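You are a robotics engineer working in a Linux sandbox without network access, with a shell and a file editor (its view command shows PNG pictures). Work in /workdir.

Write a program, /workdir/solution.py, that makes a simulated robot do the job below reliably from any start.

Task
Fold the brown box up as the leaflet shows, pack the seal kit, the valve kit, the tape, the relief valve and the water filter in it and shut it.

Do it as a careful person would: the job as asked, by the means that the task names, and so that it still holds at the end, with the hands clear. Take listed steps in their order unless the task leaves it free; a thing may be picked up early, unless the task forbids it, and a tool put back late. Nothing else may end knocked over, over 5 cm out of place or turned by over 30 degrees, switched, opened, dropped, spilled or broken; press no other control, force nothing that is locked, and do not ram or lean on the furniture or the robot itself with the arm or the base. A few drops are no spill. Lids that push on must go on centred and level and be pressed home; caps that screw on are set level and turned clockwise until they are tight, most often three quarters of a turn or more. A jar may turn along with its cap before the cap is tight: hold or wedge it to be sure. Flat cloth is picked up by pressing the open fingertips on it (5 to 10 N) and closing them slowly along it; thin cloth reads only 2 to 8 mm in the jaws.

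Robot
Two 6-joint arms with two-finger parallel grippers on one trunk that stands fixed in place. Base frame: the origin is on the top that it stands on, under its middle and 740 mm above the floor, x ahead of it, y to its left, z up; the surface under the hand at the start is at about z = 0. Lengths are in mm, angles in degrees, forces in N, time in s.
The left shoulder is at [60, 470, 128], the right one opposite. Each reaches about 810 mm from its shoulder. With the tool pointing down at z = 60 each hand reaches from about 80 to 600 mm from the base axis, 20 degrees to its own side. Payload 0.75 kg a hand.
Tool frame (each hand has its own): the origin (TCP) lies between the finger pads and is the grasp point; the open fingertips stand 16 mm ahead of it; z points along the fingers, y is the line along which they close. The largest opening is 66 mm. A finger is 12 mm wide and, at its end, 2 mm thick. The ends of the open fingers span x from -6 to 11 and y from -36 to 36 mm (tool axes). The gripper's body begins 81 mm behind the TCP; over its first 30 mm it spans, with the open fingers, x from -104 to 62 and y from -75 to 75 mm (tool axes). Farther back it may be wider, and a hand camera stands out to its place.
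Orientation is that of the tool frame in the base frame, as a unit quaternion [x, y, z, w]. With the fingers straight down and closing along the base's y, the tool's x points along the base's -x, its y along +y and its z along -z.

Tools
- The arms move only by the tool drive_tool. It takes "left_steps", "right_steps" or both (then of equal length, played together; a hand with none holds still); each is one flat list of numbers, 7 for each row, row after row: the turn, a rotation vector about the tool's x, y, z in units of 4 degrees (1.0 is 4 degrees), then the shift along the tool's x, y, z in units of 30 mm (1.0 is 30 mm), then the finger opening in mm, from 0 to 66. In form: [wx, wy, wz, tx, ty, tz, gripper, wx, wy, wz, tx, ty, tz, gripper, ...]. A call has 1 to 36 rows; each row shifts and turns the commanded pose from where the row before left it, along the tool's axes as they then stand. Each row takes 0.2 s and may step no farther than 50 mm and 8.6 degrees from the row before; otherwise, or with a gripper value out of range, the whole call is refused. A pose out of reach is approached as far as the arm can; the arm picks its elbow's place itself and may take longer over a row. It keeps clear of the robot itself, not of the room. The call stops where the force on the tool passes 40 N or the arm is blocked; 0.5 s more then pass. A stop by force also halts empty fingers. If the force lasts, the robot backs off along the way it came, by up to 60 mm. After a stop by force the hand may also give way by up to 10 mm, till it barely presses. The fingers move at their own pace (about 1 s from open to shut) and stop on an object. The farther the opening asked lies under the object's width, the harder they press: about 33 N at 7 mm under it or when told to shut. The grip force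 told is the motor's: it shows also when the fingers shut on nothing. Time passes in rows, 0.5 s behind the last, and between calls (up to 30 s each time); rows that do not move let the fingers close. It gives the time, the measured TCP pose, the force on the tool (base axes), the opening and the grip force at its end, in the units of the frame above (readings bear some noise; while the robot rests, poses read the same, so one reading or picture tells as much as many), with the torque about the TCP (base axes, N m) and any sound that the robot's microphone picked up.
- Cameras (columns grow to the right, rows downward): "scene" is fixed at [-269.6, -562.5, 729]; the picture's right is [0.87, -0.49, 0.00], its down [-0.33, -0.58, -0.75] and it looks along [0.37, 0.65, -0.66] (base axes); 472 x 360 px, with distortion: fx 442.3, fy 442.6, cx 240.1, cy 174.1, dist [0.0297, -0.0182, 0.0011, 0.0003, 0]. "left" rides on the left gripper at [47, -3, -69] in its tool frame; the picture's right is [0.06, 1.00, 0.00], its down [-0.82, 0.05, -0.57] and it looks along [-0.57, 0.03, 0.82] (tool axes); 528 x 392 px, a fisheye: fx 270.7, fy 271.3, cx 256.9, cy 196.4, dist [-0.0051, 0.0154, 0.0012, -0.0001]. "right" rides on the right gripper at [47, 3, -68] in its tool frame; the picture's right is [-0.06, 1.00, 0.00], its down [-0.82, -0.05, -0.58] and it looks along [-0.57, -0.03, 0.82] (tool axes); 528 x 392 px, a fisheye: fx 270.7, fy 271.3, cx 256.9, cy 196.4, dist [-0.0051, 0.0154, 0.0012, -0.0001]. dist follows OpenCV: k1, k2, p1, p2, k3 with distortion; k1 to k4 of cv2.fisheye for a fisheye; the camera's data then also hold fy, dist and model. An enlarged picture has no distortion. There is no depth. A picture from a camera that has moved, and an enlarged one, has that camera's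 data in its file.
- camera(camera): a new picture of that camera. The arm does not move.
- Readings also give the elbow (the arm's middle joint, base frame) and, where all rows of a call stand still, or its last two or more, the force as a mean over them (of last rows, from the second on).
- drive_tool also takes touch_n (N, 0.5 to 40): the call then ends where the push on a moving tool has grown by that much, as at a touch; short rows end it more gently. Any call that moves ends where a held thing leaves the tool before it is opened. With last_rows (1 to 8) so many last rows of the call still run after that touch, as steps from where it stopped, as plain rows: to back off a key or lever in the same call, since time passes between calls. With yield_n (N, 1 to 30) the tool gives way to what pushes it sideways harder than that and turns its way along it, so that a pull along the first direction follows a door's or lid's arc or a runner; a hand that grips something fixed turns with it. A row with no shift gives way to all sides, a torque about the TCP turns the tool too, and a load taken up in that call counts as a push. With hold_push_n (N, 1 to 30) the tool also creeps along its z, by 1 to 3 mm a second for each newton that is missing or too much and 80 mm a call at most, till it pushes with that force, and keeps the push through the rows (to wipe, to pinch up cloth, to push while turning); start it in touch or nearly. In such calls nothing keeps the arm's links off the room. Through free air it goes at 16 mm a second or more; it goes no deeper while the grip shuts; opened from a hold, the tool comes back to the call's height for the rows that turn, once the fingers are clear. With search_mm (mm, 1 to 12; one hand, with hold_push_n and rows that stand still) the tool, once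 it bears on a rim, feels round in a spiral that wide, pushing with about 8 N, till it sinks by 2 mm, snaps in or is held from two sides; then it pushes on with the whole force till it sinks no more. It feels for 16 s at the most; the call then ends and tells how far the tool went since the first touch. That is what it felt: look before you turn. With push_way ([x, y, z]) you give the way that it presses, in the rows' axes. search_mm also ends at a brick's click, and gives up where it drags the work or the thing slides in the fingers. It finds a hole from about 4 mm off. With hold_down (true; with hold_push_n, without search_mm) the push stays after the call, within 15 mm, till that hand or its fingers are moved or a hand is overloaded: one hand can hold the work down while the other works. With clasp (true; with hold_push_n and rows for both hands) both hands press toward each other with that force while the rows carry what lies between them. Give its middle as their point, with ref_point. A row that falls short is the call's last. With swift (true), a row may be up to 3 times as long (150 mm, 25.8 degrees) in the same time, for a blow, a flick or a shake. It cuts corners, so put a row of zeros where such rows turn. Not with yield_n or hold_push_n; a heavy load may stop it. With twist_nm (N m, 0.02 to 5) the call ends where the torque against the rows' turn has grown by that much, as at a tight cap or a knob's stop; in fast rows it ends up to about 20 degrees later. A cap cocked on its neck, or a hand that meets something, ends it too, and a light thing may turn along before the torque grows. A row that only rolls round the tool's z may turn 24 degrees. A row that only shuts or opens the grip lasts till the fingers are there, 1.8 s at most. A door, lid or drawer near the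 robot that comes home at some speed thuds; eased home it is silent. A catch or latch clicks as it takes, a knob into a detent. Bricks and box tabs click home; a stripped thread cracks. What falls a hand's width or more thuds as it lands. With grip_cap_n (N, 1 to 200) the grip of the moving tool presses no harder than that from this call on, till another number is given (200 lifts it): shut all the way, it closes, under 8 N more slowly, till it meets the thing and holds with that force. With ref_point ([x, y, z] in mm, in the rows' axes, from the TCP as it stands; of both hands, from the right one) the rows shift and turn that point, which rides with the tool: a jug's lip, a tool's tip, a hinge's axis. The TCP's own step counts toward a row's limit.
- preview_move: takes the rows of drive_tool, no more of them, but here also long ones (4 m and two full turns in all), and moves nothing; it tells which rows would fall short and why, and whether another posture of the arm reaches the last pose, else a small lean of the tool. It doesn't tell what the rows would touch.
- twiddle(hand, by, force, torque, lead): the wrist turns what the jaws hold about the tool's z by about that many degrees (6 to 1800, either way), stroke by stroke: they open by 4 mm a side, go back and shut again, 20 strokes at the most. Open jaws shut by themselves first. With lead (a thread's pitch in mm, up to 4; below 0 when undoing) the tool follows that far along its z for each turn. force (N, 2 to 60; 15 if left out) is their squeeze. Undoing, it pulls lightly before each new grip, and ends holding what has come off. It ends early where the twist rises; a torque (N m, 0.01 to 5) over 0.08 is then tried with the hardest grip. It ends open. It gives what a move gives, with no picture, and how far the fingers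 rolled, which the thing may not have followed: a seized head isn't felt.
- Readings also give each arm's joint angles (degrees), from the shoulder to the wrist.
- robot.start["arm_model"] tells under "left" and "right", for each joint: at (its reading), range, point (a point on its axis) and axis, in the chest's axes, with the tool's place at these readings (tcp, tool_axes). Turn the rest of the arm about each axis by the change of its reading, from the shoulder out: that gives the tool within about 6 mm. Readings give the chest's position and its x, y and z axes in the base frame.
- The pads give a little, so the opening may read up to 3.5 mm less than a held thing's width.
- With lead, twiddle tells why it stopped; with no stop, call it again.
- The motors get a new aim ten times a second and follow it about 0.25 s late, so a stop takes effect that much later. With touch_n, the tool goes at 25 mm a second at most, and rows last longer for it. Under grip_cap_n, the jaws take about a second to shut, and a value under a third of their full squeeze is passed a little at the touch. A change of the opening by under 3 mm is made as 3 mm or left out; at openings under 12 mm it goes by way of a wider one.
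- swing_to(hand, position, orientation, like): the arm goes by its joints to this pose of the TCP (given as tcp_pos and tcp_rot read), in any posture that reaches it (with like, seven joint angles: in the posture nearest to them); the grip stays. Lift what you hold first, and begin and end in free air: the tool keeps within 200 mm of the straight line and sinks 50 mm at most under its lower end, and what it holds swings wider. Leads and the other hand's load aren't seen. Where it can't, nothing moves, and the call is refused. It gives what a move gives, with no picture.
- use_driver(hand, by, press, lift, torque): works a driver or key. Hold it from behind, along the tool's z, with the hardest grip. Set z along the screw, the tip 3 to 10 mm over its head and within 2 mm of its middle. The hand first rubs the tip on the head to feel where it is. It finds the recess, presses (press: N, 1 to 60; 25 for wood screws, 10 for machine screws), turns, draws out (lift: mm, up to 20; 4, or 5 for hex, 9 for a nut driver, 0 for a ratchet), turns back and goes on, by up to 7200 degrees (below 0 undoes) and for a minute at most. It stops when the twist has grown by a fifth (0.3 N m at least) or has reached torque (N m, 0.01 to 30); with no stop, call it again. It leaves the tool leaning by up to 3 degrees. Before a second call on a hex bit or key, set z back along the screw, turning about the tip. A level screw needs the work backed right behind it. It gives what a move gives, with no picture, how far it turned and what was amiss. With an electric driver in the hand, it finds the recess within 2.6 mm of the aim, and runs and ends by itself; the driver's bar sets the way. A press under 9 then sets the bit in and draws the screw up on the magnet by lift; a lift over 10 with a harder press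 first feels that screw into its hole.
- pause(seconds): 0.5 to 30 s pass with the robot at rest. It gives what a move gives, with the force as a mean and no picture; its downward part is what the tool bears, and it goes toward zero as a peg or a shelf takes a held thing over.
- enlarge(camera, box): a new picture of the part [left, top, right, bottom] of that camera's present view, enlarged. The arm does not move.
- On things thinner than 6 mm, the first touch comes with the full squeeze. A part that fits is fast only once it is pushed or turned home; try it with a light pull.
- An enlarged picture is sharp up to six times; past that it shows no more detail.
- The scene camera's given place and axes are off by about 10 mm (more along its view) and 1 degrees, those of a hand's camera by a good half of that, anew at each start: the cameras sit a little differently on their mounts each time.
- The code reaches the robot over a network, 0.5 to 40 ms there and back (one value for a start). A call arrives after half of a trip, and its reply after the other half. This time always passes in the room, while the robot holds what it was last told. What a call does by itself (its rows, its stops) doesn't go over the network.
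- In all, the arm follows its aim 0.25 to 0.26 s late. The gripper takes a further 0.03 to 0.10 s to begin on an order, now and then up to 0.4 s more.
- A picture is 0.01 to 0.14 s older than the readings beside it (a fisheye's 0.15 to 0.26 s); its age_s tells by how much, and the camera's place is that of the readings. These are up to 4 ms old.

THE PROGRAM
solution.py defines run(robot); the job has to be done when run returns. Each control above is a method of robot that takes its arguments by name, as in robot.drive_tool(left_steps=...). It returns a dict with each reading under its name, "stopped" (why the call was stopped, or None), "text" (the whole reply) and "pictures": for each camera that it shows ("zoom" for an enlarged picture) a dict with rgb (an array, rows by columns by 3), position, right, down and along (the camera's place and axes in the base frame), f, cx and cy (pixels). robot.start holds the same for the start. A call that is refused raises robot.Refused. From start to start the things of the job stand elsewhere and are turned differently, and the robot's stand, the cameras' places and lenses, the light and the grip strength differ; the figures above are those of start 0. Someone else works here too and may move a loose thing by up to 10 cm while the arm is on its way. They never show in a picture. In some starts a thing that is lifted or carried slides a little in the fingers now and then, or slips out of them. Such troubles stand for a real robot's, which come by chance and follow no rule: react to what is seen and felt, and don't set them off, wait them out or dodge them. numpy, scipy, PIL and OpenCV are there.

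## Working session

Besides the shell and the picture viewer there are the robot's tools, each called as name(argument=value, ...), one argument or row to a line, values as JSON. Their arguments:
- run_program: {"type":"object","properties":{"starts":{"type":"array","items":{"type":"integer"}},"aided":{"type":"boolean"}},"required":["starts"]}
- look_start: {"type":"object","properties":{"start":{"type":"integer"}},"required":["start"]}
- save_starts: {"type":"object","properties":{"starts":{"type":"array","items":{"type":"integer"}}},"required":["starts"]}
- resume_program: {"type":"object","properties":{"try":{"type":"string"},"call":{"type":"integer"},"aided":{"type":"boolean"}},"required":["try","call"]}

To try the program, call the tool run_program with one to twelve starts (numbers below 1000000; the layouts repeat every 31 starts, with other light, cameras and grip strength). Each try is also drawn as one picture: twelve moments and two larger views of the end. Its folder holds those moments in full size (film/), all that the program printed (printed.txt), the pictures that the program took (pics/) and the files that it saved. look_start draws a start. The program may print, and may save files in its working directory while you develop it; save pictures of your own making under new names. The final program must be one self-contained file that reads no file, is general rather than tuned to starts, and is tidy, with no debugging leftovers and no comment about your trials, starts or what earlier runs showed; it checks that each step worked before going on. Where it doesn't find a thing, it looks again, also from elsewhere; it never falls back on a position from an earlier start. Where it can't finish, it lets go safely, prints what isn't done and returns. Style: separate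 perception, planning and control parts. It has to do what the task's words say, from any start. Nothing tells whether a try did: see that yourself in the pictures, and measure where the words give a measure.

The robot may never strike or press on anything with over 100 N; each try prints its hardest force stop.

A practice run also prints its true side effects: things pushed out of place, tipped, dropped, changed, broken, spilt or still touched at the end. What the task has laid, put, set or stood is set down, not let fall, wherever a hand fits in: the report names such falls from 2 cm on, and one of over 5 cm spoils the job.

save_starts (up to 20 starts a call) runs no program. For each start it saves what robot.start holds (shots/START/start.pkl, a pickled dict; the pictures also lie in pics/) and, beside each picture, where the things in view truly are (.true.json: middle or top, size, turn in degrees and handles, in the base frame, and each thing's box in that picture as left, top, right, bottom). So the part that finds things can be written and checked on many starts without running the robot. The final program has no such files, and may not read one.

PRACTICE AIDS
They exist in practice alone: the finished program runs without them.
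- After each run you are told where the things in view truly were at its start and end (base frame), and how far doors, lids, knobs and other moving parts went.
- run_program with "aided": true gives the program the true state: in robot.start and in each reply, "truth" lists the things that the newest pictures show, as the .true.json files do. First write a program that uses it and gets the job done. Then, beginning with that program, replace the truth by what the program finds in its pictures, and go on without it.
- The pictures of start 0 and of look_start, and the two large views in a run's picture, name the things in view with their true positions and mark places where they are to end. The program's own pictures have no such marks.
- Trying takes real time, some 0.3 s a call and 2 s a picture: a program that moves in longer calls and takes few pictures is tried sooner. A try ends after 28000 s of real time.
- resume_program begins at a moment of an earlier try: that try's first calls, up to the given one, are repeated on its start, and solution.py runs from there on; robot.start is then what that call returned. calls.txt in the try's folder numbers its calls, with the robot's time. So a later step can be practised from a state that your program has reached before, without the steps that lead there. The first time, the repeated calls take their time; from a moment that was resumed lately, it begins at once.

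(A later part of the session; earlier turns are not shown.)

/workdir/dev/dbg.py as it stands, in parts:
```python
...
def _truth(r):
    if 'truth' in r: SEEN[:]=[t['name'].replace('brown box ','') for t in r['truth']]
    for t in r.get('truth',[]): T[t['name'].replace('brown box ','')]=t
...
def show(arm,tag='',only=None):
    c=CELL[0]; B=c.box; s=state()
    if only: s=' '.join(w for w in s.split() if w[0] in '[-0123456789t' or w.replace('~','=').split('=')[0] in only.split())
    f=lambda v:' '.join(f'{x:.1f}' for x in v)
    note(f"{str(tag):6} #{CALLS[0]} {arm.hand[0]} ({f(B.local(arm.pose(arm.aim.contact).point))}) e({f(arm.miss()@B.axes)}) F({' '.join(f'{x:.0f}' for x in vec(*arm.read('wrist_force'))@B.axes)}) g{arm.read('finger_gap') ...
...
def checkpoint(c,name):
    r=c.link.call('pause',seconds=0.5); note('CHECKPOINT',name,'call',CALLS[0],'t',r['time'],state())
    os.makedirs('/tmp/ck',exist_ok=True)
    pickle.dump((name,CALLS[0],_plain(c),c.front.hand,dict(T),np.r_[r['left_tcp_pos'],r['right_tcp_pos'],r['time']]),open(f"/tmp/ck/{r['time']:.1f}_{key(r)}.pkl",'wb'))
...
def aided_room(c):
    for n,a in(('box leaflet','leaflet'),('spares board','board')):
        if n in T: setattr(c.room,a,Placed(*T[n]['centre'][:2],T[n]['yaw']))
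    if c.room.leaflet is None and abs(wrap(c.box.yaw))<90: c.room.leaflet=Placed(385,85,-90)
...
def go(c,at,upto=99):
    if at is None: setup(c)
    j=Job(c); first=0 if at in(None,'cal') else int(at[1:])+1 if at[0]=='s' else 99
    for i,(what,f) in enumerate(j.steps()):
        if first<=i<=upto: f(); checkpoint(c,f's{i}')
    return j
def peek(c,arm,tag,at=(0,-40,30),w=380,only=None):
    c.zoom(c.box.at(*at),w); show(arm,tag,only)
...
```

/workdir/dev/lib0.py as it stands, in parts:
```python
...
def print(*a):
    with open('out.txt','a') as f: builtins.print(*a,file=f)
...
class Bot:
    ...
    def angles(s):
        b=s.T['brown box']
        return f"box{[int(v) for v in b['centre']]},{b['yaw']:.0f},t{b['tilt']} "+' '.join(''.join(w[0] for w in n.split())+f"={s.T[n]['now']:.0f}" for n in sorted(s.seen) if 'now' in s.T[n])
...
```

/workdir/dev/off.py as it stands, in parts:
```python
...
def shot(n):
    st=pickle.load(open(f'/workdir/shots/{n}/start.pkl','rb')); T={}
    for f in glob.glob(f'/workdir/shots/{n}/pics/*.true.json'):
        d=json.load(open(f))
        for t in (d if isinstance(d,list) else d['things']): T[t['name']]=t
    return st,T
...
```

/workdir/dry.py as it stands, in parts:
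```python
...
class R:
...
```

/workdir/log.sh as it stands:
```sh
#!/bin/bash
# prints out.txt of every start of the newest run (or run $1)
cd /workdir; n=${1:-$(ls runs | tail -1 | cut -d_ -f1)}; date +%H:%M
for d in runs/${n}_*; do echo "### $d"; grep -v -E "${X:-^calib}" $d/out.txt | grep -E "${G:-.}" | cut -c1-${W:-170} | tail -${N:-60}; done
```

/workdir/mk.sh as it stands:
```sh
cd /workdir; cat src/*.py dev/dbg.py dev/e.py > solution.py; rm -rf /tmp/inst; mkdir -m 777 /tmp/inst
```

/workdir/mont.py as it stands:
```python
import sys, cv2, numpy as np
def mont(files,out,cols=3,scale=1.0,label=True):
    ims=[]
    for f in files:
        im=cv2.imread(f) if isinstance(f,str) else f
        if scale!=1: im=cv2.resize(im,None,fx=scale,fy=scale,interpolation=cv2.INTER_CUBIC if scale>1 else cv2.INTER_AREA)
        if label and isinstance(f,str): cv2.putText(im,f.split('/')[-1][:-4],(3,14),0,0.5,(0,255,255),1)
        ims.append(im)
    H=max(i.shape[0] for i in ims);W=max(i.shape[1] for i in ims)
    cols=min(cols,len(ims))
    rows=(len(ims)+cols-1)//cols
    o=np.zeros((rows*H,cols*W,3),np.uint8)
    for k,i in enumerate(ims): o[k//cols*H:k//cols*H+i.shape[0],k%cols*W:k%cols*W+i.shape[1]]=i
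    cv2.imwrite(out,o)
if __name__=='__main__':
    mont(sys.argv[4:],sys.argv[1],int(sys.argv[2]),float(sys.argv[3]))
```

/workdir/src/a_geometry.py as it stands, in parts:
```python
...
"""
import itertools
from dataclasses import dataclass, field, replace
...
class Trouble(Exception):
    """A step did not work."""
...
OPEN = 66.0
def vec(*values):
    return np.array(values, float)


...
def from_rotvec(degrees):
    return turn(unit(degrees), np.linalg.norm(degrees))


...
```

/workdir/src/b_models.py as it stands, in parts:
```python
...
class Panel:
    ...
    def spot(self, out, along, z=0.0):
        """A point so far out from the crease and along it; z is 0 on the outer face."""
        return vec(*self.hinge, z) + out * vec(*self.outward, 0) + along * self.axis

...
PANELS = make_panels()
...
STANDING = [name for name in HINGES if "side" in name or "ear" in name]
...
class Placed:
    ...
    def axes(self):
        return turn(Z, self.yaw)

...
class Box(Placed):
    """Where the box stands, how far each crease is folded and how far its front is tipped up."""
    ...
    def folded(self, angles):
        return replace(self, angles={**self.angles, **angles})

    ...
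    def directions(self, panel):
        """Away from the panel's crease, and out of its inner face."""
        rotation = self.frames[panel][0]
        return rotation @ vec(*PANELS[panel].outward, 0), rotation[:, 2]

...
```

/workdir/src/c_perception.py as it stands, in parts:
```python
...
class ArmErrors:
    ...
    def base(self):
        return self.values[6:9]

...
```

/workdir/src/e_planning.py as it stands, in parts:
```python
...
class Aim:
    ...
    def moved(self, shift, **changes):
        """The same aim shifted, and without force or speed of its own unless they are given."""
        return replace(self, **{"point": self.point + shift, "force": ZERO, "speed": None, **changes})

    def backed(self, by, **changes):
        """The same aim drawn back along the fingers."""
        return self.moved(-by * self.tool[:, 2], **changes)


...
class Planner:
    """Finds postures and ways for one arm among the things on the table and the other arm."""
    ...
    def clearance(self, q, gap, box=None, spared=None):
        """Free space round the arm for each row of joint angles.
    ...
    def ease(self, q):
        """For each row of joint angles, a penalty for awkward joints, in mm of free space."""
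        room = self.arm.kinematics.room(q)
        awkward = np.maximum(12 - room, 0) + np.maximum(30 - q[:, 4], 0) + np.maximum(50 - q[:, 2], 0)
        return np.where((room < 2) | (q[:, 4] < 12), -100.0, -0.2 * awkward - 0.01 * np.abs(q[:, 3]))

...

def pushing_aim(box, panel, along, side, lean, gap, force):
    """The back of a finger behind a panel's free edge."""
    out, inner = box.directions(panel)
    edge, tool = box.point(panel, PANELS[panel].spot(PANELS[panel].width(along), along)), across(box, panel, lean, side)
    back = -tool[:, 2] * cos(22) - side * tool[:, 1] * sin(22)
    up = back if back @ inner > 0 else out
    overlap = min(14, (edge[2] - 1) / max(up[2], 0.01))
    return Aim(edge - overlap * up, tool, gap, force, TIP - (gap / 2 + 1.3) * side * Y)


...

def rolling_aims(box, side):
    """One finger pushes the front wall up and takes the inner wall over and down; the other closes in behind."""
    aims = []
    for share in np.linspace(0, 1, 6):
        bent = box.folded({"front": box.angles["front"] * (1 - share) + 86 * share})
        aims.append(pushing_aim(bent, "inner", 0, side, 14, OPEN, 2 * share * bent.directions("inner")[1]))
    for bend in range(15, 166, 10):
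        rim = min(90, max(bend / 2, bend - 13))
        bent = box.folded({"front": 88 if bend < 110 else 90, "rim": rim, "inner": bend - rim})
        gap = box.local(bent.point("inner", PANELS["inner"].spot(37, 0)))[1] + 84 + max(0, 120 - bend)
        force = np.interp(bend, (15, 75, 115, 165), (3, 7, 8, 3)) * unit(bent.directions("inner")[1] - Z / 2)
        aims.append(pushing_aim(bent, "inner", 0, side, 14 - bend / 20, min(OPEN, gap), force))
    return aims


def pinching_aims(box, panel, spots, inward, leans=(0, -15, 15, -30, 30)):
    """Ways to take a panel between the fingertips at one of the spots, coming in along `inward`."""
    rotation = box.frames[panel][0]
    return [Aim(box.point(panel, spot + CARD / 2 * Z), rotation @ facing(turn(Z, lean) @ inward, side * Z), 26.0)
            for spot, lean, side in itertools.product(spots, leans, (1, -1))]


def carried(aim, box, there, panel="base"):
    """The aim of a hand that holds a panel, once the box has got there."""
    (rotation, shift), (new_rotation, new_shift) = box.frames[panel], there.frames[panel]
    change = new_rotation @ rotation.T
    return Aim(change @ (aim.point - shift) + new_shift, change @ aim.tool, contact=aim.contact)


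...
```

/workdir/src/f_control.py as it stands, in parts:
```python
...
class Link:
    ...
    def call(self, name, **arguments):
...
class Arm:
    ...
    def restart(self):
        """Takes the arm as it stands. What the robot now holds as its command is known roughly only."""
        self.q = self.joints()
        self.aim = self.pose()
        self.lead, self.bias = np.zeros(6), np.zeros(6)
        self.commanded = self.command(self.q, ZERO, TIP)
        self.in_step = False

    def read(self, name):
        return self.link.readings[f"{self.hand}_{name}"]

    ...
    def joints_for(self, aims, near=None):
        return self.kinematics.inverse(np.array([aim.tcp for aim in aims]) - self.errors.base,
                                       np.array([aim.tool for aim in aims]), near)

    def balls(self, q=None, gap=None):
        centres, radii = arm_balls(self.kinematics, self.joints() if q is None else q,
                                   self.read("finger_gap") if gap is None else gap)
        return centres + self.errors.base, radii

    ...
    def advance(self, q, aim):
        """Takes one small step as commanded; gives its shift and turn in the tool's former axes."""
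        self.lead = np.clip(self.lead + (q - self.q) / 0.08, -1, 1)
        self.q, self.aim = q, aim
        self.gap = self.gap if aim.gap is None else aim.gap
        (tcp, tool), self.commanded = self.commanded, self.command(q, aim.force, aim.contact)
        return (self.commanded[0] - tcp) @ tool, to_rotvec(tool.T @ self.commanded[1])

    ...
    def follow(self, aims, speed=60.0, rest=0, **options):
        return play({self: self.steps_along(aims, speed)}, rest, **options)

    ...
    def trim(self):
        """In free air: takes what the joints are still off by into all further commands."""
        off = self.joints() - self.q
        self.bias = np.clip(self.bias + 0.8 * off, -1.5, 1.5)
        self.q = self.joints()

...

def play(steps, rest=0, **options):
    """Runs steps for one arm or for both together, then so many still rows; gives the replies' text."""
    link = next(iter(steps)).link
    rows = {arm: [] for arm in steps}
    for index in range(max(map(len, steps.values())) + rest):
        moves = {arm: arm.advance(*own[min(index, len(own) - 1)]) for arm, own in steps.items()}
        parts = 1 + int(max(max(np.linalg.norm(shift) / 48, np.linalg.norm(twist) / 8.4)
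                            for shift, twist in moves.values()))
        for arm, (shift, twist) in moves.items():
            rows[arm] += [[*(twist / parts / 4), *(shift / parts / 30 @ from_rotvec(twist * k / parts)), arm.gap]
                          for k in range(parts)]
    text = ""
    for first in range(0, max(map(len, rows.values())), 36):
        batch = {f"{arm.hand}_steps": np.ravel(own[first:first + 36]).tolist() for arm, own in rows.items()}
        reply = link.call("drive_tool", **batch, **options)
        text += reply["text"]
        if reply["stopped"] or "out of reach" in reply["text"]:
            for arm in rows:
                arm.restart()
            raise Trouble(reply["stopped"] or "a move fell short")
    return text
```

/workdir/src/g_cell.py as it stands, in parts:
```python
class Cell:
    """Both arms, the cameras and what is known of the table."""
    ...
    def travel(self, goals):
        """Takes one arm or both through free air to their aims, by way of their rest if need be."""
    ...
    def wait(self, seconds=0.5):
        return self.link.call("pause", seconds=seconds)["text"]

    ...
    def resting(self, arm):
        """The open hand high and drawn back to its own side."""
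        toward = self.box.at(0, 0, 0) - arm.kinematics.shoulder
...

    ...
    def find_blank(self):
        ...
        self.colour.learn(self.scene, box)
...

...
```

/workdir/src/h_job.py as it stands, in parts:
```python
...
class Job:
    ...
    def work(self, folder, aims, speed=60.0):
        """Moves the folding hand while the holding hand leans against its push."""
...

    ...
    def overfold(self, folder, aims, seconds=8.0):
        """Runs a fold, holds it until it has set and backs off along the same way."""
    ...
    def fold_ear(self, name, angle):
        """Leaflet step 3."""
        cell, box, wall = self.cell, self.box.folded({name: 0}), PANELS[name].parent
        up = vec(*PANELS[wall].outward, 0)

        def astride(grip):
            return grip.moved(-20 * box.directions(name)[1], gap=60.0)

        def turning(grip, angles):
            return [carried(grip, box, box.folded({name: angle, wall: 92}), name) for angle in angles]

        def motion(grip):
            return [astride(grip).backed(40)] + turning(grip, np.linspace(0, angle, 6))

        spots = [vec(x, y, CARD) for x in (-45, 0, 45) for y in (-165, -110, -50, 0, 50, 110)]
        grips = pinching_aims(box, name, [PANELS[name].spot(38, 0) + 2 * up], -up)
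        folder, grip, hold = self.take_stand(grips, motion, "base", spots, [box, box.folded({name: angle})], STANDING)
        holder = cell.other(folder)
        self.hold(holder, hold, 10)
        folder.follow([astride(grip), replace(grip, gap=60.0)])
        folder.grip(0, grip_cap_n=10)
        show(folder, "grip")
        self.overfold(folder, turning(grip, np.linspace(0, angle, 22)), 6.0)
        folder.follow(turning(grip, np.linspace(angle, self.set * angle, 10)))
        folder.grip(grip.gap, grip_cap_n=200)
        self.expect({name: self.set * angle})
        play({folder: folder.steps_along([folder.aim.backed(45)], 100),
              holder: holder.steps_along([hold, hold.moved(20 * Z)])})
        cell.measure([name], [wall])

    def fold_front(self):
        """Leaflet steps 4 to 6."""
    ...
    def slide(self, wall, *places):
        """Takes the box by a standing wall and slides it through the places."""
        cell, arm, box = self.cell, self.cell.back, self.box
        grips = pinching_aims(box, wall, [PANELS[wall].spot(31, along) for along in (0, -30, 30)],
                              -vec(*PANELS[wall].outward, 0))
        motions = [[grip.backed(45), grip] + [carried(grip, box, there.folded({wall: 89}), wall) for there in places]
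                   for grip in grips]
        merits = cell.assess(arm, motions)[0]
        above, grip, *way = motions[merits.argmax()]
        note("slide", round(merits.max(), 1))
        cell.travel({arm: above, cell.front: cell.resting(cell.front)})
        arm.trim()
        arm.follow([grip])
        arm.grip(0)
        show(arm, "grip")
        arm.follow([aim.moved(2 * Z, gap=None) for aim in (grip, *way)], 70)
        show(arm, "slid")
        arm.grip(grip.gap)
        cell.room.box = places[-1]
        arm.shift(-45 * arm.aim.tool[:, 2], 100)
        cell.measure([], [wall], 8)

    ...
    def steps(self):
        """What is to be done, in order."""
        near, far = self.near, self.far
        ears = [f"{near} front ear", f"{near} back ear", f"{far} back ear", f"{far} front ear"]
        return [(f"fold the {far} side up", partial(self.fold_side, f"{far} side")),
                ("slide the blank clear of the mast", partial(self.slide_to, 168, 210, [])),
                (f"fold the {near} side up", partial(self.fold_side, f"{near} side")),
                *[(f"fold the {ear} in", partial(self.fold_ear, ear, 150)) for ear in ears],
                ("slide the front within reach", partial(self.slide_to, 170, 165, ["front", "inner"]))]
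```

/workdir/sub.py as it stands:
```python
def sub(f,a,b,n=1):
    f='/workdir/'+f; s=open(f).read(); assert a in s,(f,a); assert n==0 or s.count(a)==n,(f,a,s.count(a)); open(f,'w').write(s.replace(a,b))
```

run_program(
  starts=[17,4],
  aided=true,
)

```text
start 17: the program ran to its end; ended at 436 s after 268 calls; force stops 0; side effects: kit box is still touched; kit box front is still touched; kit box inner is still touched; picture: runs/041_start17/film.png
truly, at the start (base frame, mm): brown box middle [73.0, 154.0, 2.0], turned 4.0 degrees; seal kit middle [59.0, -198.0, 22.0], turned -3.0 degrees; brown box inside top [73.0, 156.0, 3.0], turned 4.0 degrees; valve kit middle [58.0, -298.0, 22.0], turned 2.0 degrees; tape middle [159.0, -199.0, 21.0], turned -91.0 degrees; relief valve middle [163.0, -299.0, 23.0], turned -91.0 degrees; water filter middle [248.0, -250.0, 23.0], turned -1.0 degrees; spares board middle [143.0, -249.0, 6.0], turned -91.0 degrees; brown box right lid wing middle [181.0, 376.0, 2.0], turned to 0.0 degrees (shut 90.0, open 0.0); box leaflet middle [385.0, 135.0, 133.0], turned -95.0 degrees; brown box right back ear middle [198.0, 270.0, 2.0], turned to 0.0 degrees (shut 90.0, open 0.0); orange t-shirt middle [617.0, -284.0, 46.0], its own corners (two of the hem, then the upper outer ends) [[518.0, -241.0, 2.0], [550.0, -259.0, 1.0], [520.0, -323.0, 30.0], [520.0, -309.0, 4.0]], the middle of its top edge [675.0, -305.0, 79.0], 12% lying open; brown box lid middle [59.0, 365.0, 2.0], turned to 0.0 degrees (shut 90.0, open 0.0); brown box right side middle [206.0, 163.0, 2.0], turned to 0.0 degrees (shut 90.0, open 0.0)
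truly, at the end (base frame, mm): brown box middle [166.0, 183.0, 2.0], turned 0.0 degrees; seal kit middle [59.0, -198.0, 22.0], turned -3.0 degrees; brown box inside top [166.0, 185.0, 3.0], turned 0.0 degrees; valve kit middle [58.0, -298.0, 22.0], turned 2.0 degrees; tape middle [159.0, -199.0, 21.0], turned -91.0 degrees; water filter middle [248.0, -250.0, 23.0], turned -1.0 degrees; brown box wall top middle [166.0, 105.0, 54.0], turned to 96.8 degrees (shut 90.0, open 0.0); brown box inner wall middle [166.0, 122.0, 31.0], turned to 51.8 degrees (shut 90.0, open 0.0); brown box front wall middle [166.0, 102.0, 28.0], turned to 90.1 degrees (shut 90.0, open 0.0); brown box right back ear middle [244.0, 264.0, 28.0], turned to 83.9 degrees (shut 90.0, open 0.0); brown box back wall middle [167.0, 292.0, 2.0], turned to 0.1 degrees (shut 90.0, open 0.0); brown box right front ear middle [243.0, 105.0, 28.0], turned to 89.7 degrees (shut 90.0, open 0.0); brown box left front ear middle [89.0, 105.0, 28.0], turned to 89.7 degrees (shut 90.0, open 0.0); brown box right side middle [273.0, 183.0, 28.0], turned to 90.3 degrees (shut 90.0, open 0.0); brown box left back ear middle [90.0, 264.0, 28.0], turned to 85.9 degrees (shut 90.0, open 0.0); brown box left side middle [60.0, 184.0, 28.0], turned to 90.3 degrees (shut 90.0, open 0.0)
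truly, parts that move: brown box right lid wing turns from 90 (shut) to 0 (open) degrees: 0 at the start, 0 to 0 on the way, 0 at the end; brown box right back ear turns from 90 (shut) to 0 (open) degrees: 0 at the start, -69.8 to 149.6 on the way, 83.9 at the end; brown box lid turns from 90 (shut) to 0 (open) degrees: 0 at the start, 0 to 0 on the way, 0 at the end; brown box right side turns from 90 (shut) to 0 (open) degrees: 0 at the start, 0 to 158.3 on the way, 90.3 at the end; brown box back wall turns from 90 (shut) to 0 (open) degrees: -0 at the start, -0.9 to 0.2 on the way, 0.1 at the end; brown box right front ear turns from 90 (shut) to 0 (open) degrees: -0 at the start, -69.8 to 141.9 on the way, 89.7 at the end; brown box front wall turns from 90 (shut) to 0 (open) degrees: -0 at the start, -1 to 90.5 on the way, 90.1 at the end; brown box inner wall turns from 90 (shut) to 0 (open) degrees: -0 at the start, -1.6 to 51.8 on the way, 51.8 at the end

start 4: the program ran to its end; ended at 230 s after 136 calls; force stops 1, the hardest at 40 N; side effects: kit box roll is still touched; kit box left back ear is still touched; kit box left side is still touched; picture: runs/041_start4/film.png
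truly, at the start (base frame, mm): brown box middle [56.0, 180.0, 2.0], turned 6.0 degrees; seal kit middle [27.0, -151.0, 22.0], turned 3.0 degrees; brown box inside top [56.0, 182.0, 3.0], turned 6.0 degrees; valve kit middle [36.0, -251.0, 22.0], turned 8.0 degrees; tape middle [126.0, -142.0, 21.0], turned -85.0 degrees; relief valve middle [141.0, -241.0, 23.0], turned -85.0 degrees; water filter middle [221.0, -183.0, 23.0], turned 5.0 degrees; brown box right lid wing middle [154.0, 407.0, 2.0], turned to 0.0 degrees (shut 90.0, open 0.0); orange t-shirt middle [616.0, -284.0, 46.0], its own corners (two of the hem, then the upper outer ends) [[518.0, -241.0, 2.0], [550.0, -260.0, 1.0], [520.0, -324.0, 30.0], [520.0, -309.0, 4.0]], the middle of its top edge [675.0, -305.0, 79.0], 12% lying open; brown box right back ear middle [176.0, 302.0, 2.0], turned to 0.0 degrees (shut 90.0, open 0.0); spares board middle [116.0, -193.0, 6.0], turned -85.0 degrees; brown box right side middle [188.0, 195.0, 2.0], turned to 0.0 degrees (shut 90.0, open 0.0); box leaflet middle [450.0, 85.0, 133.0], turned -98.0 degrees; brown box lid middle [33.0, 390.0, 2.0], turned to 0.0 degrees (shut 90.0, open 0.0)
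truly, at the end (base frame, mm): brown box middle [166.0, 207.0, 2.0], turned 2.0 degrees; seal kit middle [27.0, -151.0, 22.0], turned 3.0 degrees; brown box inside top [166.0, 209.0, 3.0], turned 2.0 degrees; valve kit middle [36.0, -251.0, 22.0], turned 8.0 degrees; tape middle [126.0, -142.0, 21.0], turned -85.0 degrees; relief valve middle [141.0, -241.0, 23.0], turned -85.0 degrees; water filter middle [221.0, -183.0, 23.0], turned 5.0 degrees; brown box left back ear middle [74.0, 259.0, 29.0], turned to 142.7 degrees (shut 90.0, open 0.0); brown box inner wall middle [172.0, 40.0, 2.0], turned to 0.2 degrees (shut 90.0, open 0.0); brown box wall top middle [171.0, 69.0, 2.0], turned to -0.2 degrees (shut 90.0, open 0.0); brown box left side middle [58.0, 204.0, 28.0], turned to 85.6 degrees (shut 90.0, open 0.0); brown box front wall middle [170.0, 99.0, 2.0], turned to -0.0 degrees (shut 90.0, open 0.0); brown box right front ear middle [295.0, 110.0, 28.0], turned to -37.8 degrees (shut 90.0, open 0.0); brown box back wall middle [163.0, 315.0, 2.0], turned to 0.1 degrees (shut 90.0, open 0.0); brown box left front ear middle [90.0, 124.0, 30.0], turned to 86.0 degrees (shut 90.0, open 0.0); brown box left lid wing middle [37.0, 418.0, 2.0], turned to 0.0 degrees (shut 90.0, open 0.0)
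truly, parts that move: brown box right lid wing turns from 90 (shut) to 0 (open) degrees: 0 at the start, 0 to 0 on the way, 0 at the end; brown box right back ear turns from 90 (shut) to 0 (open) degrees: 0 at the start, -68.5 to 0.2 on the way, -37.9 at the end; brown box right side turns from 90 (shut) to 0 (open) degrees: 0 at the start, 0 to 157.8 on the way, 88.9 at the end; brown box lid turns from 90 (shut) to 0 (open) degrees: 0 at the start, 0 to 0 on the way, -0 at the end; brown box back wall turns from 90 (shut) to 0 (open) degrees: -0 at the start, -1.3 to 0.2 on the way, 0.1 at the end; brown box right front ear turns from 90 (shut) to 0 (open) degrees: -0 at the start, -68.6 to -0 on the way, -37.8 at the end; brown box front wall turns from 90 (shut) to 0 (open) degrees: -0 at the start, -1 to 0.6 on the way, -0 at the end; brown box wall top turns from 90 (shut) to 0 (open) degrees: -0 at the start, -0.2 to 0.2 on the way, -0.2 at the end
```

```bash
cd /workdir && grep -v calib runs/041_start17/out.txt | tail -26 | cut -c1-150;  grep -E 'CHECK' runs/041_start17/out.txt | cut -c1-150; echo; tail -14 runs/041_start4/out.txt | cut -c1-200
```

```text
pair 15.5 15.2 15.4
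meas #224 t383 [-0.3 -0.4  0.2]
down   #225 r (0.9 -194.3 0.7) e(0.9 3.9 0.7) F(-1 1 15) g66 [166 181 0] rs=88 rbe=84 rfe=84 ls~92 lbe=86 lfe=86
push   #226 r (1.8 -190.8 0.8) e(1.8 1.4 0.0) F(-3 -31 12) g66 [166 181 0] rs=88 rbe=84 rfe=84 ls~92 lbe=86 lfe=86
lift   #227 r (-1.3 -153.7 76.5) e(-1.3 11.1 1.2) F(-1 -10 -1) g66 [166 181 0] rim=4 inner=-2 rs=88 rbe=84 rfe=84 ls~92 lbe=86 lfe=86
meas #232 t396 [-0.6 -0.1  0.1] front 2/-0
down   #233 r (3.2 -196.2 4.7) e(3.2 3.2 0.7) F(1 -0 14) g66 [166 181 0] rim=4 inner=-2 rs=88 rbe=84 rfe=84 ls~92 lbe=86 lfe=86
push   #234 r (3.4 -191.3 4.8) e(3.4 0.9 0.1) F(-1 -29 13) g66 [166 181 0] rim=4 inner=-2 rs=88 rbe=84 rfe=84 ls~92 lbe=86 lfe=86
lift   #235 r (1.2 -156.9 74.4) e(1.2 7.9 -0.8) F(-2 -11 -2) g66 [166 183 0] front=31 rim=18 inner=10 rs=88 rbe=84 rfe=84 ls~92 lbe=86 lfe=86
meas #240 t407 [-0.8 -0.7 -0.1] front 13/8
down   #241 r (3.3 -208.3 25.6) e(3.3 0.4 1.4) F(-1 -2 16) g66 [166 183 0] front=8 rim=6 rs=88 rbe=84 rfe=84 ls~92 lbe=86 lfe=86
push   #242 r (3.8 -188.7 25.6) e(3.8 1.2 0.0) F(-1 -11 7) g66 [166 183 0] front=10 rim=6 rs=88 rbe=84 rfe=84 ls~92 lbe=86 lfe=86
lift   #243 r (2.4 -89.9 117.1) e(2.4 4.7 4.2) F(-2 -13 -1) g66 [166 183 0] front=88 rim=13 inner=5 rs=87 rbe=84 rfe=89 ls~92 lbe=86 lfe=90
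meas #248 t418 [-0.4 -1.   0. ] front 45/41
CHECKPOINT lifted call 249 t 419.6 [166 183 0] front=41 rim=8 inner=1 rs=87 rbe=84 rfe=84 ls~92 lbe=86 lfe=86
up     #253 r (1.8 -88.5 100.3) e(1.8 4.2 2.3) F(-1 -11 -2) g66 [166 182 0] front=81 rim=10 inner=3 rs=86 rbe=84 rfe=88 ls~90 lbe=86 lfe=89
25     #255 r (1.9 -65.2 98.1) e(1.9 4.0 2.3) F(-2 -13 -1) g66 [166 182 0] front=90 rim=15 inner=7 rs=86 rbe=84 rfe=90 ls~90 lbe=86 lfe=90
45     #257 r (1.9 -52.1 91.1) e(1.9 3.8 2.7) F(-2 -15 1) g65 [166 182 0] front=90 rim=28 inner=13 rs=86 rbe=84 rfe=91 ls~90 lbe=86 lfe=90
65     #259 r (2.1 -42.1 80.0) e(2.1 3.9 3.0) F(-1 -14 3) g66 [166 182 0] front=90 rim=47 inner=13 rs=86 rbe=84 rfe=92 ls~90 lbe=86 lfe=90
85     #261 r (2.2 -36.2 66.3) e(2.2 4.4 3.4) F(-1 -11 2) g66 [166 182 0] front=90 rim=66 inner=13 rs=87 rbe=84 rfe=93 ls~90 lbe=86 lfe=90
105    #263 r (2.3 -36.8 49.7) e(2.3 3.5 1.7) F(-2 -12 3) g59 [166 182 0] front=89 rim=90 inner=11 rs=89 rbe=84 rfe=91 ls~90 lbe=86 lfe=90
125    #265 r (2.1 -41.7 43.4) e(2.1 1.9 8.6) F(-3 -16 8) g41 [166 182 0] front=88 rim=98 inner=14 rs=90 rbe=84 rfe=90 ls~90 lbe=86 lfe=90
145    #267 r (2.0 -49.1 36.5) e(2.0 3.2 11.1) F(0 1 13) g33 [166 183 0] front=89 rim=98 inner=31 rs=90 rbe=84 rfe=91 ls~90 lbe=86 lfe=91
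  ! ['stopped in row 2 (right hand): the held thing left the tool; the commanded pose is now the measured one']
EXC play:1172 < work:1385 < exp:1666 < run:1607 <run_path>.Trouble: stopped in row 2 (right hand): the held thing left the tool; the commanded pose is
real 931 cpu 24 [166 183 0] front=90 rim=97 inner=52 rs=90 rbe=84 rfe=90 ls~90 lbe=86 lfe=90
CHECKPOINT cal call 33 t 76.0 [73 154 4] 
CHECKPOINT s0 call 78 t 136.3 [72 153 6] rs=94 rbe=-38 rfe=-38
CHECKPOINT s1 call 90 t 153.5 [144 201 -4] rs=88 rbe=-38 rfe=-38
CHECKPOINT s2 call 127 t 204.3 [144 201 -3] rs=88 rbe=-38 rfe=-38 ls=93 lbe=-37 lfe=-37
CHECKPOINT s3 call 147 t 241.7 [143 200 -3] rs=88 rbe~-38 rfe=-38 ls=90 lbe=-37 lfe=86
CHECKPOINT s4 call 167 t 280.2 [141 200 -3] rs~88 rbe~-38 rfe=-38 ls=92 lbe=86 lfe=86
CHECKPOINT s5 call 187 t 319.5 [141 201 -3] front=-1 rs=92 rbe=84 rfe=-38 ls~92 lbe=86 lfe=86
CHECKPOINT s6 call 207 t 359.0 [142 201 -3] rs=92 rbe=84 rfe=84 ls=92 lbe~86 lfe=86
CHECKPOINT s7 call 218 t 373.9 [166 181 0] rs=88 rbe=84 rfe=84 ls~92 lbe~86 lfe=86
CHECKPOINT lifted call 249 t 419.6 [166 183 0] front=41 rim=8 inner=1 rs=87 rbe=84 rfe=84 ls~92 lbe=86 lfe=86

CHECKPOINT s2 call 108 t 167.4 [172 211 0] rs=89 rbe=-38 rfe=-38 ls=93 lbe=-36 lfe=-36
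pair 16.9 16.8 17.3
grip   #112 l (-103.1 -117.7 29.8) e(1.6 -1.2 -1.1) F(-0 -1 4) g2 [172 211 0] rs=89 rbe~-38 rfe=-38 ls=94 lbe=-36 lfe=-1
over   #114 l (-86.3 -48.1 30.3) e(0.1 -2.5 -0.0) F(-1 7 0) g2 [163 207 3 t1] back=-1 rs=89 rbe~-38 rfe=-38 ls=90 lbe=-36 lfe=145
held   #120 l (-86.1 -46.6 30.0) e(0.4 -1.1 -0.3) F(-1 -7 0) g2 [165 208 2 t1] front=1 back=-1 rs=89 rbe~-38 rfe=-38 ls=90 lbe=-36 lfe=146
meas #127 t203 [ 0.4 -1.8 -0.3] lfe -1/86 ls 91/91
  BAD {'left front ear': 86.1}
CHECKPOINT s3 call 128 t 204.5 [166 208 2] front=-1 inner=1 rs=89 rbe~-38 rfe=-38 ls=91 lbe=-36 lfe=86
pair 16.5 16.2 17.9
grip   #132 l (-105.3 118.0 29.6) e(0.7 1.5 -1.4) F(-1 -3 0) g2 [166 208 2] front=-1 rs~89 rbe~-38 rfe=-38 ls=91 lbe=1 lfe=86
over   #134 l (-84.7 49.6 31.0) e(1.7 4.0 0.7) F(-1 10 15) g4 [166 208 2] rs~89 rbe~-38 rfe=-38 ls=86 lbe=142 lfe=86
  ! ['stopped in row 1 (left hand): the force on the tool passed its limit at 40 N (the readings are from after the stop); the commanded pose is now the measured one']
EXC play:1172 < work:1385 < overfold:1410 < fold_ear:1470 < go:1638 < exp:1659 < run:1607 <run_path>.Trouble: stopped in row 1 (left hand): the force on the tool passed its limit at 40 N (the readings
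real 486 cpu 14 [166 207 2] rs~89 rbe~-38 rfe=-38 ls=86 lbe=143 lfe=86
```

```bash
cd /workdir
python3 - <<'E'
from sub import sub
f='src/f_control.py'
s=open(f).read()
i=s.index('def play(')
s=s[:i]+'''def play(steps, rest=0, carrying=False, **options):
    """Runs steps for one arm or for both together, then so many still rows; gives the replies' text.

    Card that comes free of the fingers stops the robot. Unless it was `carrying`, the steps go on.
    """
    link, count = next(iter(steps)).link, max(map(len, steps.values())) + rest
    steps = {arm: own + own[-1:] * (count - len(own)) for arm, own in steps.items()}
    rows, step_of_row = {arm: [] for arm in steps}, []
    for index in range(count):
        moves = {arm: arm.advance(*own[index]) for arm, own in steps.items()}
        parts = 1 + int(max(max(np.linalg.norm(shift) / 48, np.linalg.norm(twist) / 8.4)
                            for shift, twist in moves.values()))
        step_of_row += [index] * parts
        for arm, (shift, twist) in moves.items():
            rows[arm] += [[*(twist / parts / 4), *(shift / parts / 30 @ from_rotvec(twist * k / parts)), arm.gap]
                          for k in range(parts)]
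    text = ""
    for first in range(0, len(step_of_row), 36):
        batch = {f"{arm.hand}_steps": np.ravel(own[first:first + 36]).tolist() for arm, own in rows.items()}
        reply = link.call("drive_tool", **batch, **options)
        text, stopped = text + reply["text"], reply["stopped"]
        if not stopped and "out of reach" not in reply["text"]:
            continue
        for arm in rows:
            arm.restart()
        if "left the tool" not in (stopped or ""):
            raise Trouble(stopped or "a move fell short")
        if carrying:
            raise Trouble("a thing has slipped from the fingers")
        index = step_of_row[first + int(re.search(r"row (\\d+)", reply["text"]).group(1)) - 1]
        return text + play({arm: own[index:] for arm, own in steps.items()}, **options)
    return text
'''
open(f,'w').write(s)
f='src/h_job.py'
sub(f,"""        self.overfold(folder, turning(grip, np.linspace(0, angle, 22)), 6.0)
""","""        self.work(folder, turning(grip, np.linspace(0, angle, 22)))
        cell.wait(6)
        show(folder, "held")
""")
sub(f,"[PANELS[name].spot(38, 0) + 2 * up]","[PANELS[name].spot(44, 0) + 7 * up]")
sub(f,"grip.moved(-20 * box.directions(name)[1], gap=60.0)","grip.moved(-24 * box.directions(name)[1] - 8 * box.directions(name)[0], gap=OPEN)")
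sub(f,"replace(grip, gap=60.0)","replace(grip, gap=OPEN)")
sub(f,"folder.follow([astride(grip), replace(grip, gap=OPEN)])","folder.follow([astride(grip), replace(grip, gap=40.0)])")
sub(f,"ear, 150)","ear, 154)")
sub(f,"there.folded({wall: 89})","there.folded({wall: 94})")
sub(f,"aim.moved(2 * Z, gap=None)","aim.moved(Z, gap=None)")
E
head -30 src/a_geometry.py
cat > /tmp/w.py <<'E'
import sys,os
sys.argv=['x']
exec(open('/workdir/dry.py').read())
st,tr=shot(0); st['truth']=list(tr.values()); _truth(st); c=Cell(R(st)); CELL[0]=c; c.find_blank(); aided_room(c)
K,F=c.back,c.front; K.q=K.joints_for([c.resting(K)])[0]
done={**{n:90 for n in STANDING},'front':90,'rim':90,'inner':90}
def test(box,name,spot,inward,lean,side,angle,via):
    g=pinching_aims(box,name,[spot],inward,(lean,))[(1-side)//2]
    fg=pinching_aims(box,'front',[PANELS['front'].spot(25,0,3)],Y,(0,))
    P=[Planner(K,c.room,F.balls(F.joints_for([a])[0],10)) for a in fg]
    sts=[box]+[box.folded({name:angle*s,**{k:box.angles[k]+min(1,2*s)*(v-box.angles[k]) for k,v in via.items()}}) for s in np.linspace(0,1,7)]
    aims=[g.backed(40)]+[carried(g,box,s,name) for s in sts[1:]]
    q=K.joints_for(aims); e=P[0].ease(q).min()-100*(np.abs(np.diff(q,axis=0)).max()>120)
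    sp=[n for n in PANELS if n!=name]
    cl=max(min(p.clearance(qq,50 if i<2 else 3,s,sp)[0] for i,(qq,s) in enumerate(zip(q,sts))) for p in P)
    return '  .' if e<-50 else f'{min(cl,18)+e:3.0f}'
for pose in [(175,45,0),(175,90,0),(175,60,-20),(175,60,20)]:
  box=Box(*pose).folded({**done,'back':53,'lid':12})
  for via in ({},{'back':85}):
    print(pose,via)
    for name,s in(('left wing',-1),('right wing',1)):
        print('  ',name,' | '.join(' '.join(test(box,name,vec(s*134,250,0),-Y,-s*l,side,160,via) for l in(0,15,30,45,60,75)) for side in(1,-1)))
    b=box.folded({'left wing':93,'right wing':93})
    for s in(-1,1):
        print('   flap',s,' | '.join(' '.join(test(b,'flap',vec(s*(74-l/5),316,0),-s*X,s*l,side,115,via) for l in(0,15,30,45,60,75)) for side in(1,-1)))
E
sed -i 's/^import itertools/import itertools\nimport re/' src/a_geometry.py; ./mk.sh; python3 /tmp/w.py
```

```text
"""Folds a flat roll-front mailer box, packs five spares into it and shuts it.

The file has five parts: models (arm, hand and box), perception, planning, control and the job.
Lengths are in mm, angles in degrees, forces in N.
"""
import itertools
from dataclasses import dataclass, field, replace
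from functools import cached_property, partial

import cv2
import numpy as np
from scipy.optimize import least_squares, minimize
from scipy.spatial.distance import cdist
from scipy.spatial.transform import Rotation


class Trouble(Exception):
    """A step did not work."""


# ======================================================================================
# Models
# ======================================================================================

X, Y, Z = np.eye(3)
ZERO = np.zeros(3)
DOWN = np.diag([-1.0, 1.0, -1.0])       # tool pointing down, closing along y
TIP = np.array([3.0, 0.0, 16.0])        # middle of the fingertips, in the tool frame
OPEN = 66.0

(175, 45, 0) {}
   left wing  -6  -3 -10 -13 -14 -20 |   .   .   .   .   .   .
   right wing   .   .   .   .   .   . |  -6  -3 -24 -52   .   .
   flap -1  -2  -1   .   .   .   . |  -2  -1   .   .   .   .
   flap 1   .   .   .   .   .   . |   .   .   .   .   .   .
(175, 45, 0) {'back': 85}
   left wing  -6 -34   .   .   .   . |   .   .   .   .   .   .
   right wing   .   .   .   .   .   . |  -6 -35   .   .   .   .
   flap -1  -3 -23   .   .   .   . | -51 -46   .   .   .   .
   flap 1   .   .   .   .   .   . |   .   .   .   .   .   .
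(175, 90, 0) {}
   left wing  -6  -3 -10 -13 -14 -18 |   .   .   .   .   .   .
   right wing   .   .   .   .   .   . |  -6  -3 -24 -52   .   .
   flap -1  -2  -1   .   .   .   . |  -2  -0   .   .   .   .
   flap 1   .   .   .   .   .   . |   .   .   .   .   .   .
(175, 90, 0) {'back': 85}
   left wing  -6 -34 -39   .   .   . |   .   .   .   .   .   .
   right wing   .   .   .   .   .   . |  -6 -34   .   .   .   .
   flap -1  -2  -2   .   .   .   . | -16 -20   .   .   .   .
   flap 1   .   .   .   .   .   . |   .   .   .   .   .   .
(175, 60, -20) {}
   left wing  -6  -3 -10 -13 -14   . |   .   .   .   .   .   .
   right wing   .   .   .   .   .   . |  -6 -34 -33   .   .   .
   flap -1  -1  -0  -1  -1   4   . |  -1   0   2  -3   8   .
   flap 1   .   .   .   .   .   . |   .   .   .   .   .   .
(175, 60, -20) {'back': 85}
   left wing  -6 -34 -39   .   .   . |   .   .   .   .   .   .
   right wing   .   .   .   .   .   . |  -6 -36   .   .   .   .
   flap -1  -1  -0  -2   .   .   . |  -1  -7 -10   .   .   .
   flap 1   .   .   .   .   .   . |   .   .   .   .   .   .
(175, 60, 20) {}
   left wing  -6  -3 -10 -31 -50   . |   .   .   .   .   .   .
   right wing   .   .   .   .   .   . |  -6  -3 -10 -13 -17   .
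   flap -1   .   .   .   .   .   . |   .   .   .   .   .   .
   flap 1   .   .   .   .   .   . |   .   .   .   .   .   .
(175, 60, 20) {'back': 85}
   left wing  -6 -34   .   .   .   . |   .   .   .   .   .   .
   right wing   .   .   .   .   .   . |  -6 -34   .   .   .   .
   flap -1   .   .   .   .   .   . |   .   .   .   .   .   .
   flap 1   .   .   .   .   .   . |   .   .   .   .   .   .
```

resume_program(
  try="041_start17",
  call=249,
  aided=true,
)

```text
start 17: the program ran to its end; ended at 441 s after 26 calls; force stops 0; side effects: kit box is still touched; kit box inner is still touched; picture: runs/042_start17/film.png
truly, at the start (base frame, mm): brown box middle [73.0, 154.0, 2.0], turned 4.0 degrees; seal kit middle [59.0, -198.0, 22.0], turned -3.0 degrees; brown box inside top [73.0, 156.0, 3.0], turned 4.0 degrees; valve kit middle [58.0, -298.0, 22.0], turned 2.0 degrees; tape middle [159.0, -199.0, 21.0], turned -91.0 degrees; relief valve middle [163.0, -299.0, 23.0], turned -91.0 degrees; water filter middle [248.0, -250.0, 23.0], turned -1.0 degrees; spares board middle [143.0, -249.0, 6.0], turned -91.0 degrees; brown box right lid wing middle [181.0, 376.0, 2.0], turned to 0.0 degrees (shut 90.0, open 0.0); box leaflet middle [385.0, 135.0, 133.0], turned -95.0 degrees; brown box right back ear middle [198.0, 270.0, 2.0], turned to 0.0 degrees (shut 90.0, open 0.0); orange t-shirt middle [617.0, -284.0, 46.0], its own corners (two of the hem, then the upper outer ends) [[518.0, -241.0, 2.0], [550.0, -259.0, 1.0], [520.0, -323.0, 30.0], [520.0, -309.0, 4.0]], the middle of its top edge [675.0, -305.0, 79.0], 12% lying open; brown box lid middle [59.0, 365.0, 2.0], turned to 0.0 degrees (shut 90.0, open 0.0); brown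 box right side middle [206.0, 163.0, 2.0], turned to 0.0 degrees (shut 90.0, open 0.0)
truly, at the end (base frame, mm): brown box middle [166.0, 182.0, 2.0], turned 0.0 degrees; seal kit middle [59.0, -198.0, 22.0], turned -3.0 degrees; brown box inside top [166.0, 183.0, 3.0], turned 0.0 degrees; valve kit middle [58.0, -298.0, 22.0], turned 2.0 degrees; tape middle [159.0, -199.0, 21.0], turned -91.0 degrees; water filter middle [248.0, -250.0, 23.0], turned -1.0 degrees; brown box front wall middle [166.0, 99.0, 28.0], turned to 88.8 degrees (shut 90.0, open 0.0); brown box inner wall middle [166.0, 116.0, 30.0], turned to 61.4 degrees (shut 90.0, open 0.0); brown box wall top middle [166.0, 103.0, 54.0], turned to 96.9 degrees (shut 90.0, open 0.0); brown box right back ear middle [243.0, 263.0, 28.0], turned to 83.9 degrees (shut 90.0, open 0.0); brown box back wall middle [166.0, 290.0, 2.0], turned to 0.1 degrees (shut 90.0, open 0.0); brown box left front ear middle [89.0, 103.0, 28.0], turned to 89.6 degrees (shut 90.0, open 0.0); brown box right side middle [272.0, 181.0, 28.0], turned to 90.3 degrees (shut 90.0, open 0.0); brown box left back ear middle [89.0, 262.0, 28.0], turned to 85.9 degrees (shut 90.0, open 0.0); brown box left side middle [60.0, 182.0, 28.0], turned to 90.3 degrees (shut 90.0, open 0.0); brown box lid middle [167.0, 393.0, 2.0], turned to -0.1 degrees (shut 90.0, open 0.0)
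truly, parts that move: brown box right lid wing turns from 90 (shut) to 0 (open) degrees: 0 at the start, 0 to 0 on the way, 0 at the end; brown box right back ear turns from 90 (shut) to 0 (open) degrees: 0 at the start, -69.8 to 149.6 on the way, 83.9 at the end; brown box lid turns from 90 (shut) to 0 (open) degrees: 0 at the start, -0.1 to 0 on the way, -0.1 at the end; brown box right side turns from 90 (shut) to 0 (open) degrees: 0 at the start, 0 to 158.3 on the way, 90.3 at the end; brown box back wall turns from 90 (shut) to 0 (open) degrees: -0 at the start, -0.9 to 0.2 on the way, 0.1 at the end; brown box right front ear turns from 90 (shut) to 0 (open) degrees: -0 at the start, -69.8 to 141.9 on the way, 89.6 at the end; brown box front wall turns from 90 (shut) to 0 (open) degrees: -0 at the start, -1 to 90.5 on the way, 88.8 at the end; brown box inner wall turns from 90 (shut) to 0 (open) degrees: -0 at the start, -1.6 to 64.5 on the way, 61.4 at the end
```

```bash
cd /workdir && N=11 ./log.sh;  python3 mont.py view/a.png 3 0.8 $(ls runs/042_start17/pics/*zoom*.png | tail -3)
```

```text
13:08
### runs/042_start17
65     #259 r (1.6 -42.4 80.7) e(1.6 3.6 3.6) F(-1 -12 2) g66 [166 182 0] front=90 rim=46 inner=13 rs=86 rbe=84 rfe=92 ls~90 lbe=86 lfe=90
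85     #261 r (1.4 -36.4 67.4) e(1.4 4.2 4.5) F(-2 -11 2) g66 [166 182 0] front=90 rim=65 inner=13 rs=87 rbe=84 rfe=93 ls~90 lbe=86 lfe=90
105    #263 r (1.5 -37.4 50.4) e(1.5 3.0 2.4) F(-2 -12 2) g59 [166 182 0] front=88 rim=90 inner=12 rs=89 rbe=84 rfe=91 ls~90 lbe=86 lfe=90
125    #265 r (1.4 -41.8 43.3) e(1.4 1.8 8.6) F(-3 -16 8) g41 [166 182 0] front=88 rim=98 inner=14 rs=90 rbe=84 rfe=90 ls~90 lbe=86 lfe=90
145    #267 r (1.6 -49.5 35.4) e(1.6 2.8 10.0) F(0 -0 11) g32 [166 183 0] front=88 rim=98 inner=34 rs=90 rbe=84 rfe=90 ls~90 lbe=86 lfe=90
  ! ['stopped in row 2 (right hand): the held thing left the tool; the commanded pose is now the measured one']
165    #270 r (0.6 -61.2 27.6) e(0.6 2.4 8.1) F(-2 -5 5) g21 [166 183 0] front=89 rim=97 inner=62 rs=90 rbe=84 rfe=90 ls~90 lbe=86 lfe=90
sq     #272 r (0.3 -73.7 26.0) e(0.3 4.3 8.0) F(2 18 3) g18 [166 182 0] front=89 rim=96 inner=64 rs=90 rbe=84 rfe=90 ls~90 lbe=86 lfe=90
open   #274 r (0.8 -77.0 22.4) e(0.8 1.0 4.4) F(3 15 3) g31 [166 182 0] front=89 rim=97 inner=61 rs=90 rbe=84 rfe=90 ls~90 lbe=86 lfe=90
CHECKPOINT front call 275 t 440.5 [166 182 0] front=89 rim=97 inner=61 rs=90 rbe=84 rfe=90 ls~90 lbe=86 lfe=90
real 57 cpu 2 [166 182 0] front=89 rim=97 inner=61 rs=90 rbe=84 rfe=90 ls~90 lbe=86 lfe=90
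```

View /workdir/view/a.png

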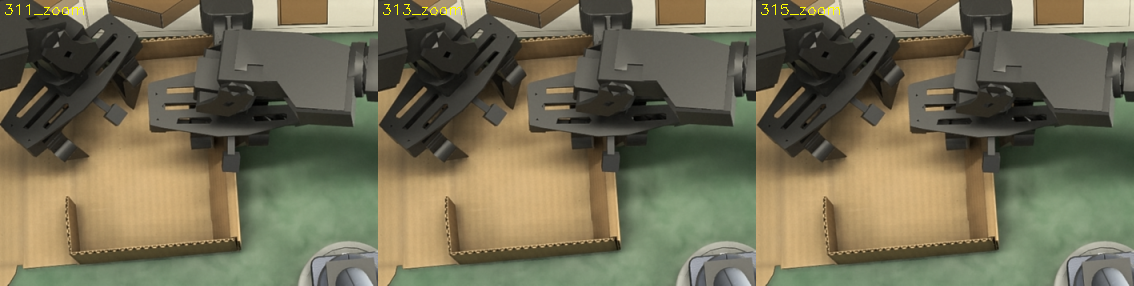

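```bash
cd /workdir && python3 - <<'E'
f='src/e_planning.py'
s=open(f).read()
i=s.index('def rolling_aims'); j=s.index('def pinching_aims')
s=s[:i]+'''def rolling_aims(box, side):
    """One finger pushes the front wall up, takes the inner wall over and down and lifts its tabs across the base."""
    aims = []
    for share in np.linspace(0, 1, 6):
        bent = box.folded({"front": box.angles["front"] * (1 - share) + 86 * share})
        aims.append(pushing_aim(bent, "inner", 0, side, 14, OPEN, 2 * share * bent.directions("inner")[1]))
    for bend in range(15, 186, 10):
        rim = min(max(bend / 2, bend - 13), np.interp(bend, (155, 175), (96, 78)))
        bent = box.folded({"front": 88, "rim": rim, "inner": bend - rim})
        force = (np.interp(bend, (15, 75, 115, 155, 165), (3, 6, 9, 8, 20)) * bent.directions("inner")[1]
                 + np.interp(bend, (75, 115, 155, 165, 185), (-3, 0, -2, 12, 6)) * Z)
        aims.append(pushing_aim(bent, "inner", 0, side, 14 - bend / 13, OPEN, force, min(14, 20 - bend / 16)))
    return aims


'''+s[j:]
s=s.replace("def pushing_aim(box, panel, along, side, lean, gap, force):","def pushing_aim(box, panel, along, side, lean, gap, force, overlap=14):").replace("overlap = min(14, (edge[2]","overlap = min(overlap, (edge[2]")
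open(f,'w').write(s)
E
cat > dev/e.py <<'E'
def exp(c,at):
    j=go(c,at)
    if at!='lifted': j.fold_front()
    F=c.front; side=int(np.sign(F.aim.tool[:,1]@c.box.axes@-Y)); o='front rim inner rs rfe'
    r=rolling_aims(c.box,side); out=c.box.axes@-Y
    c.travel({F:r[0].moved(14*out+5*Z)}); F.trim(); F.follow([r[0].moved(7*out)])
    j.work(F,r[:6]); j.work(F,r[6:15],30); show(F,95,o)
    for i in range(15,24):
        j.work(F,r[i:i+1],30); show(F,10*i-45,o)
    F.follow([F.aim.moved(-8*out)],30); peek(c,F,'off')
    checkpoint(c,'front')
E
./mk.sh
```

```text
(no output)
```

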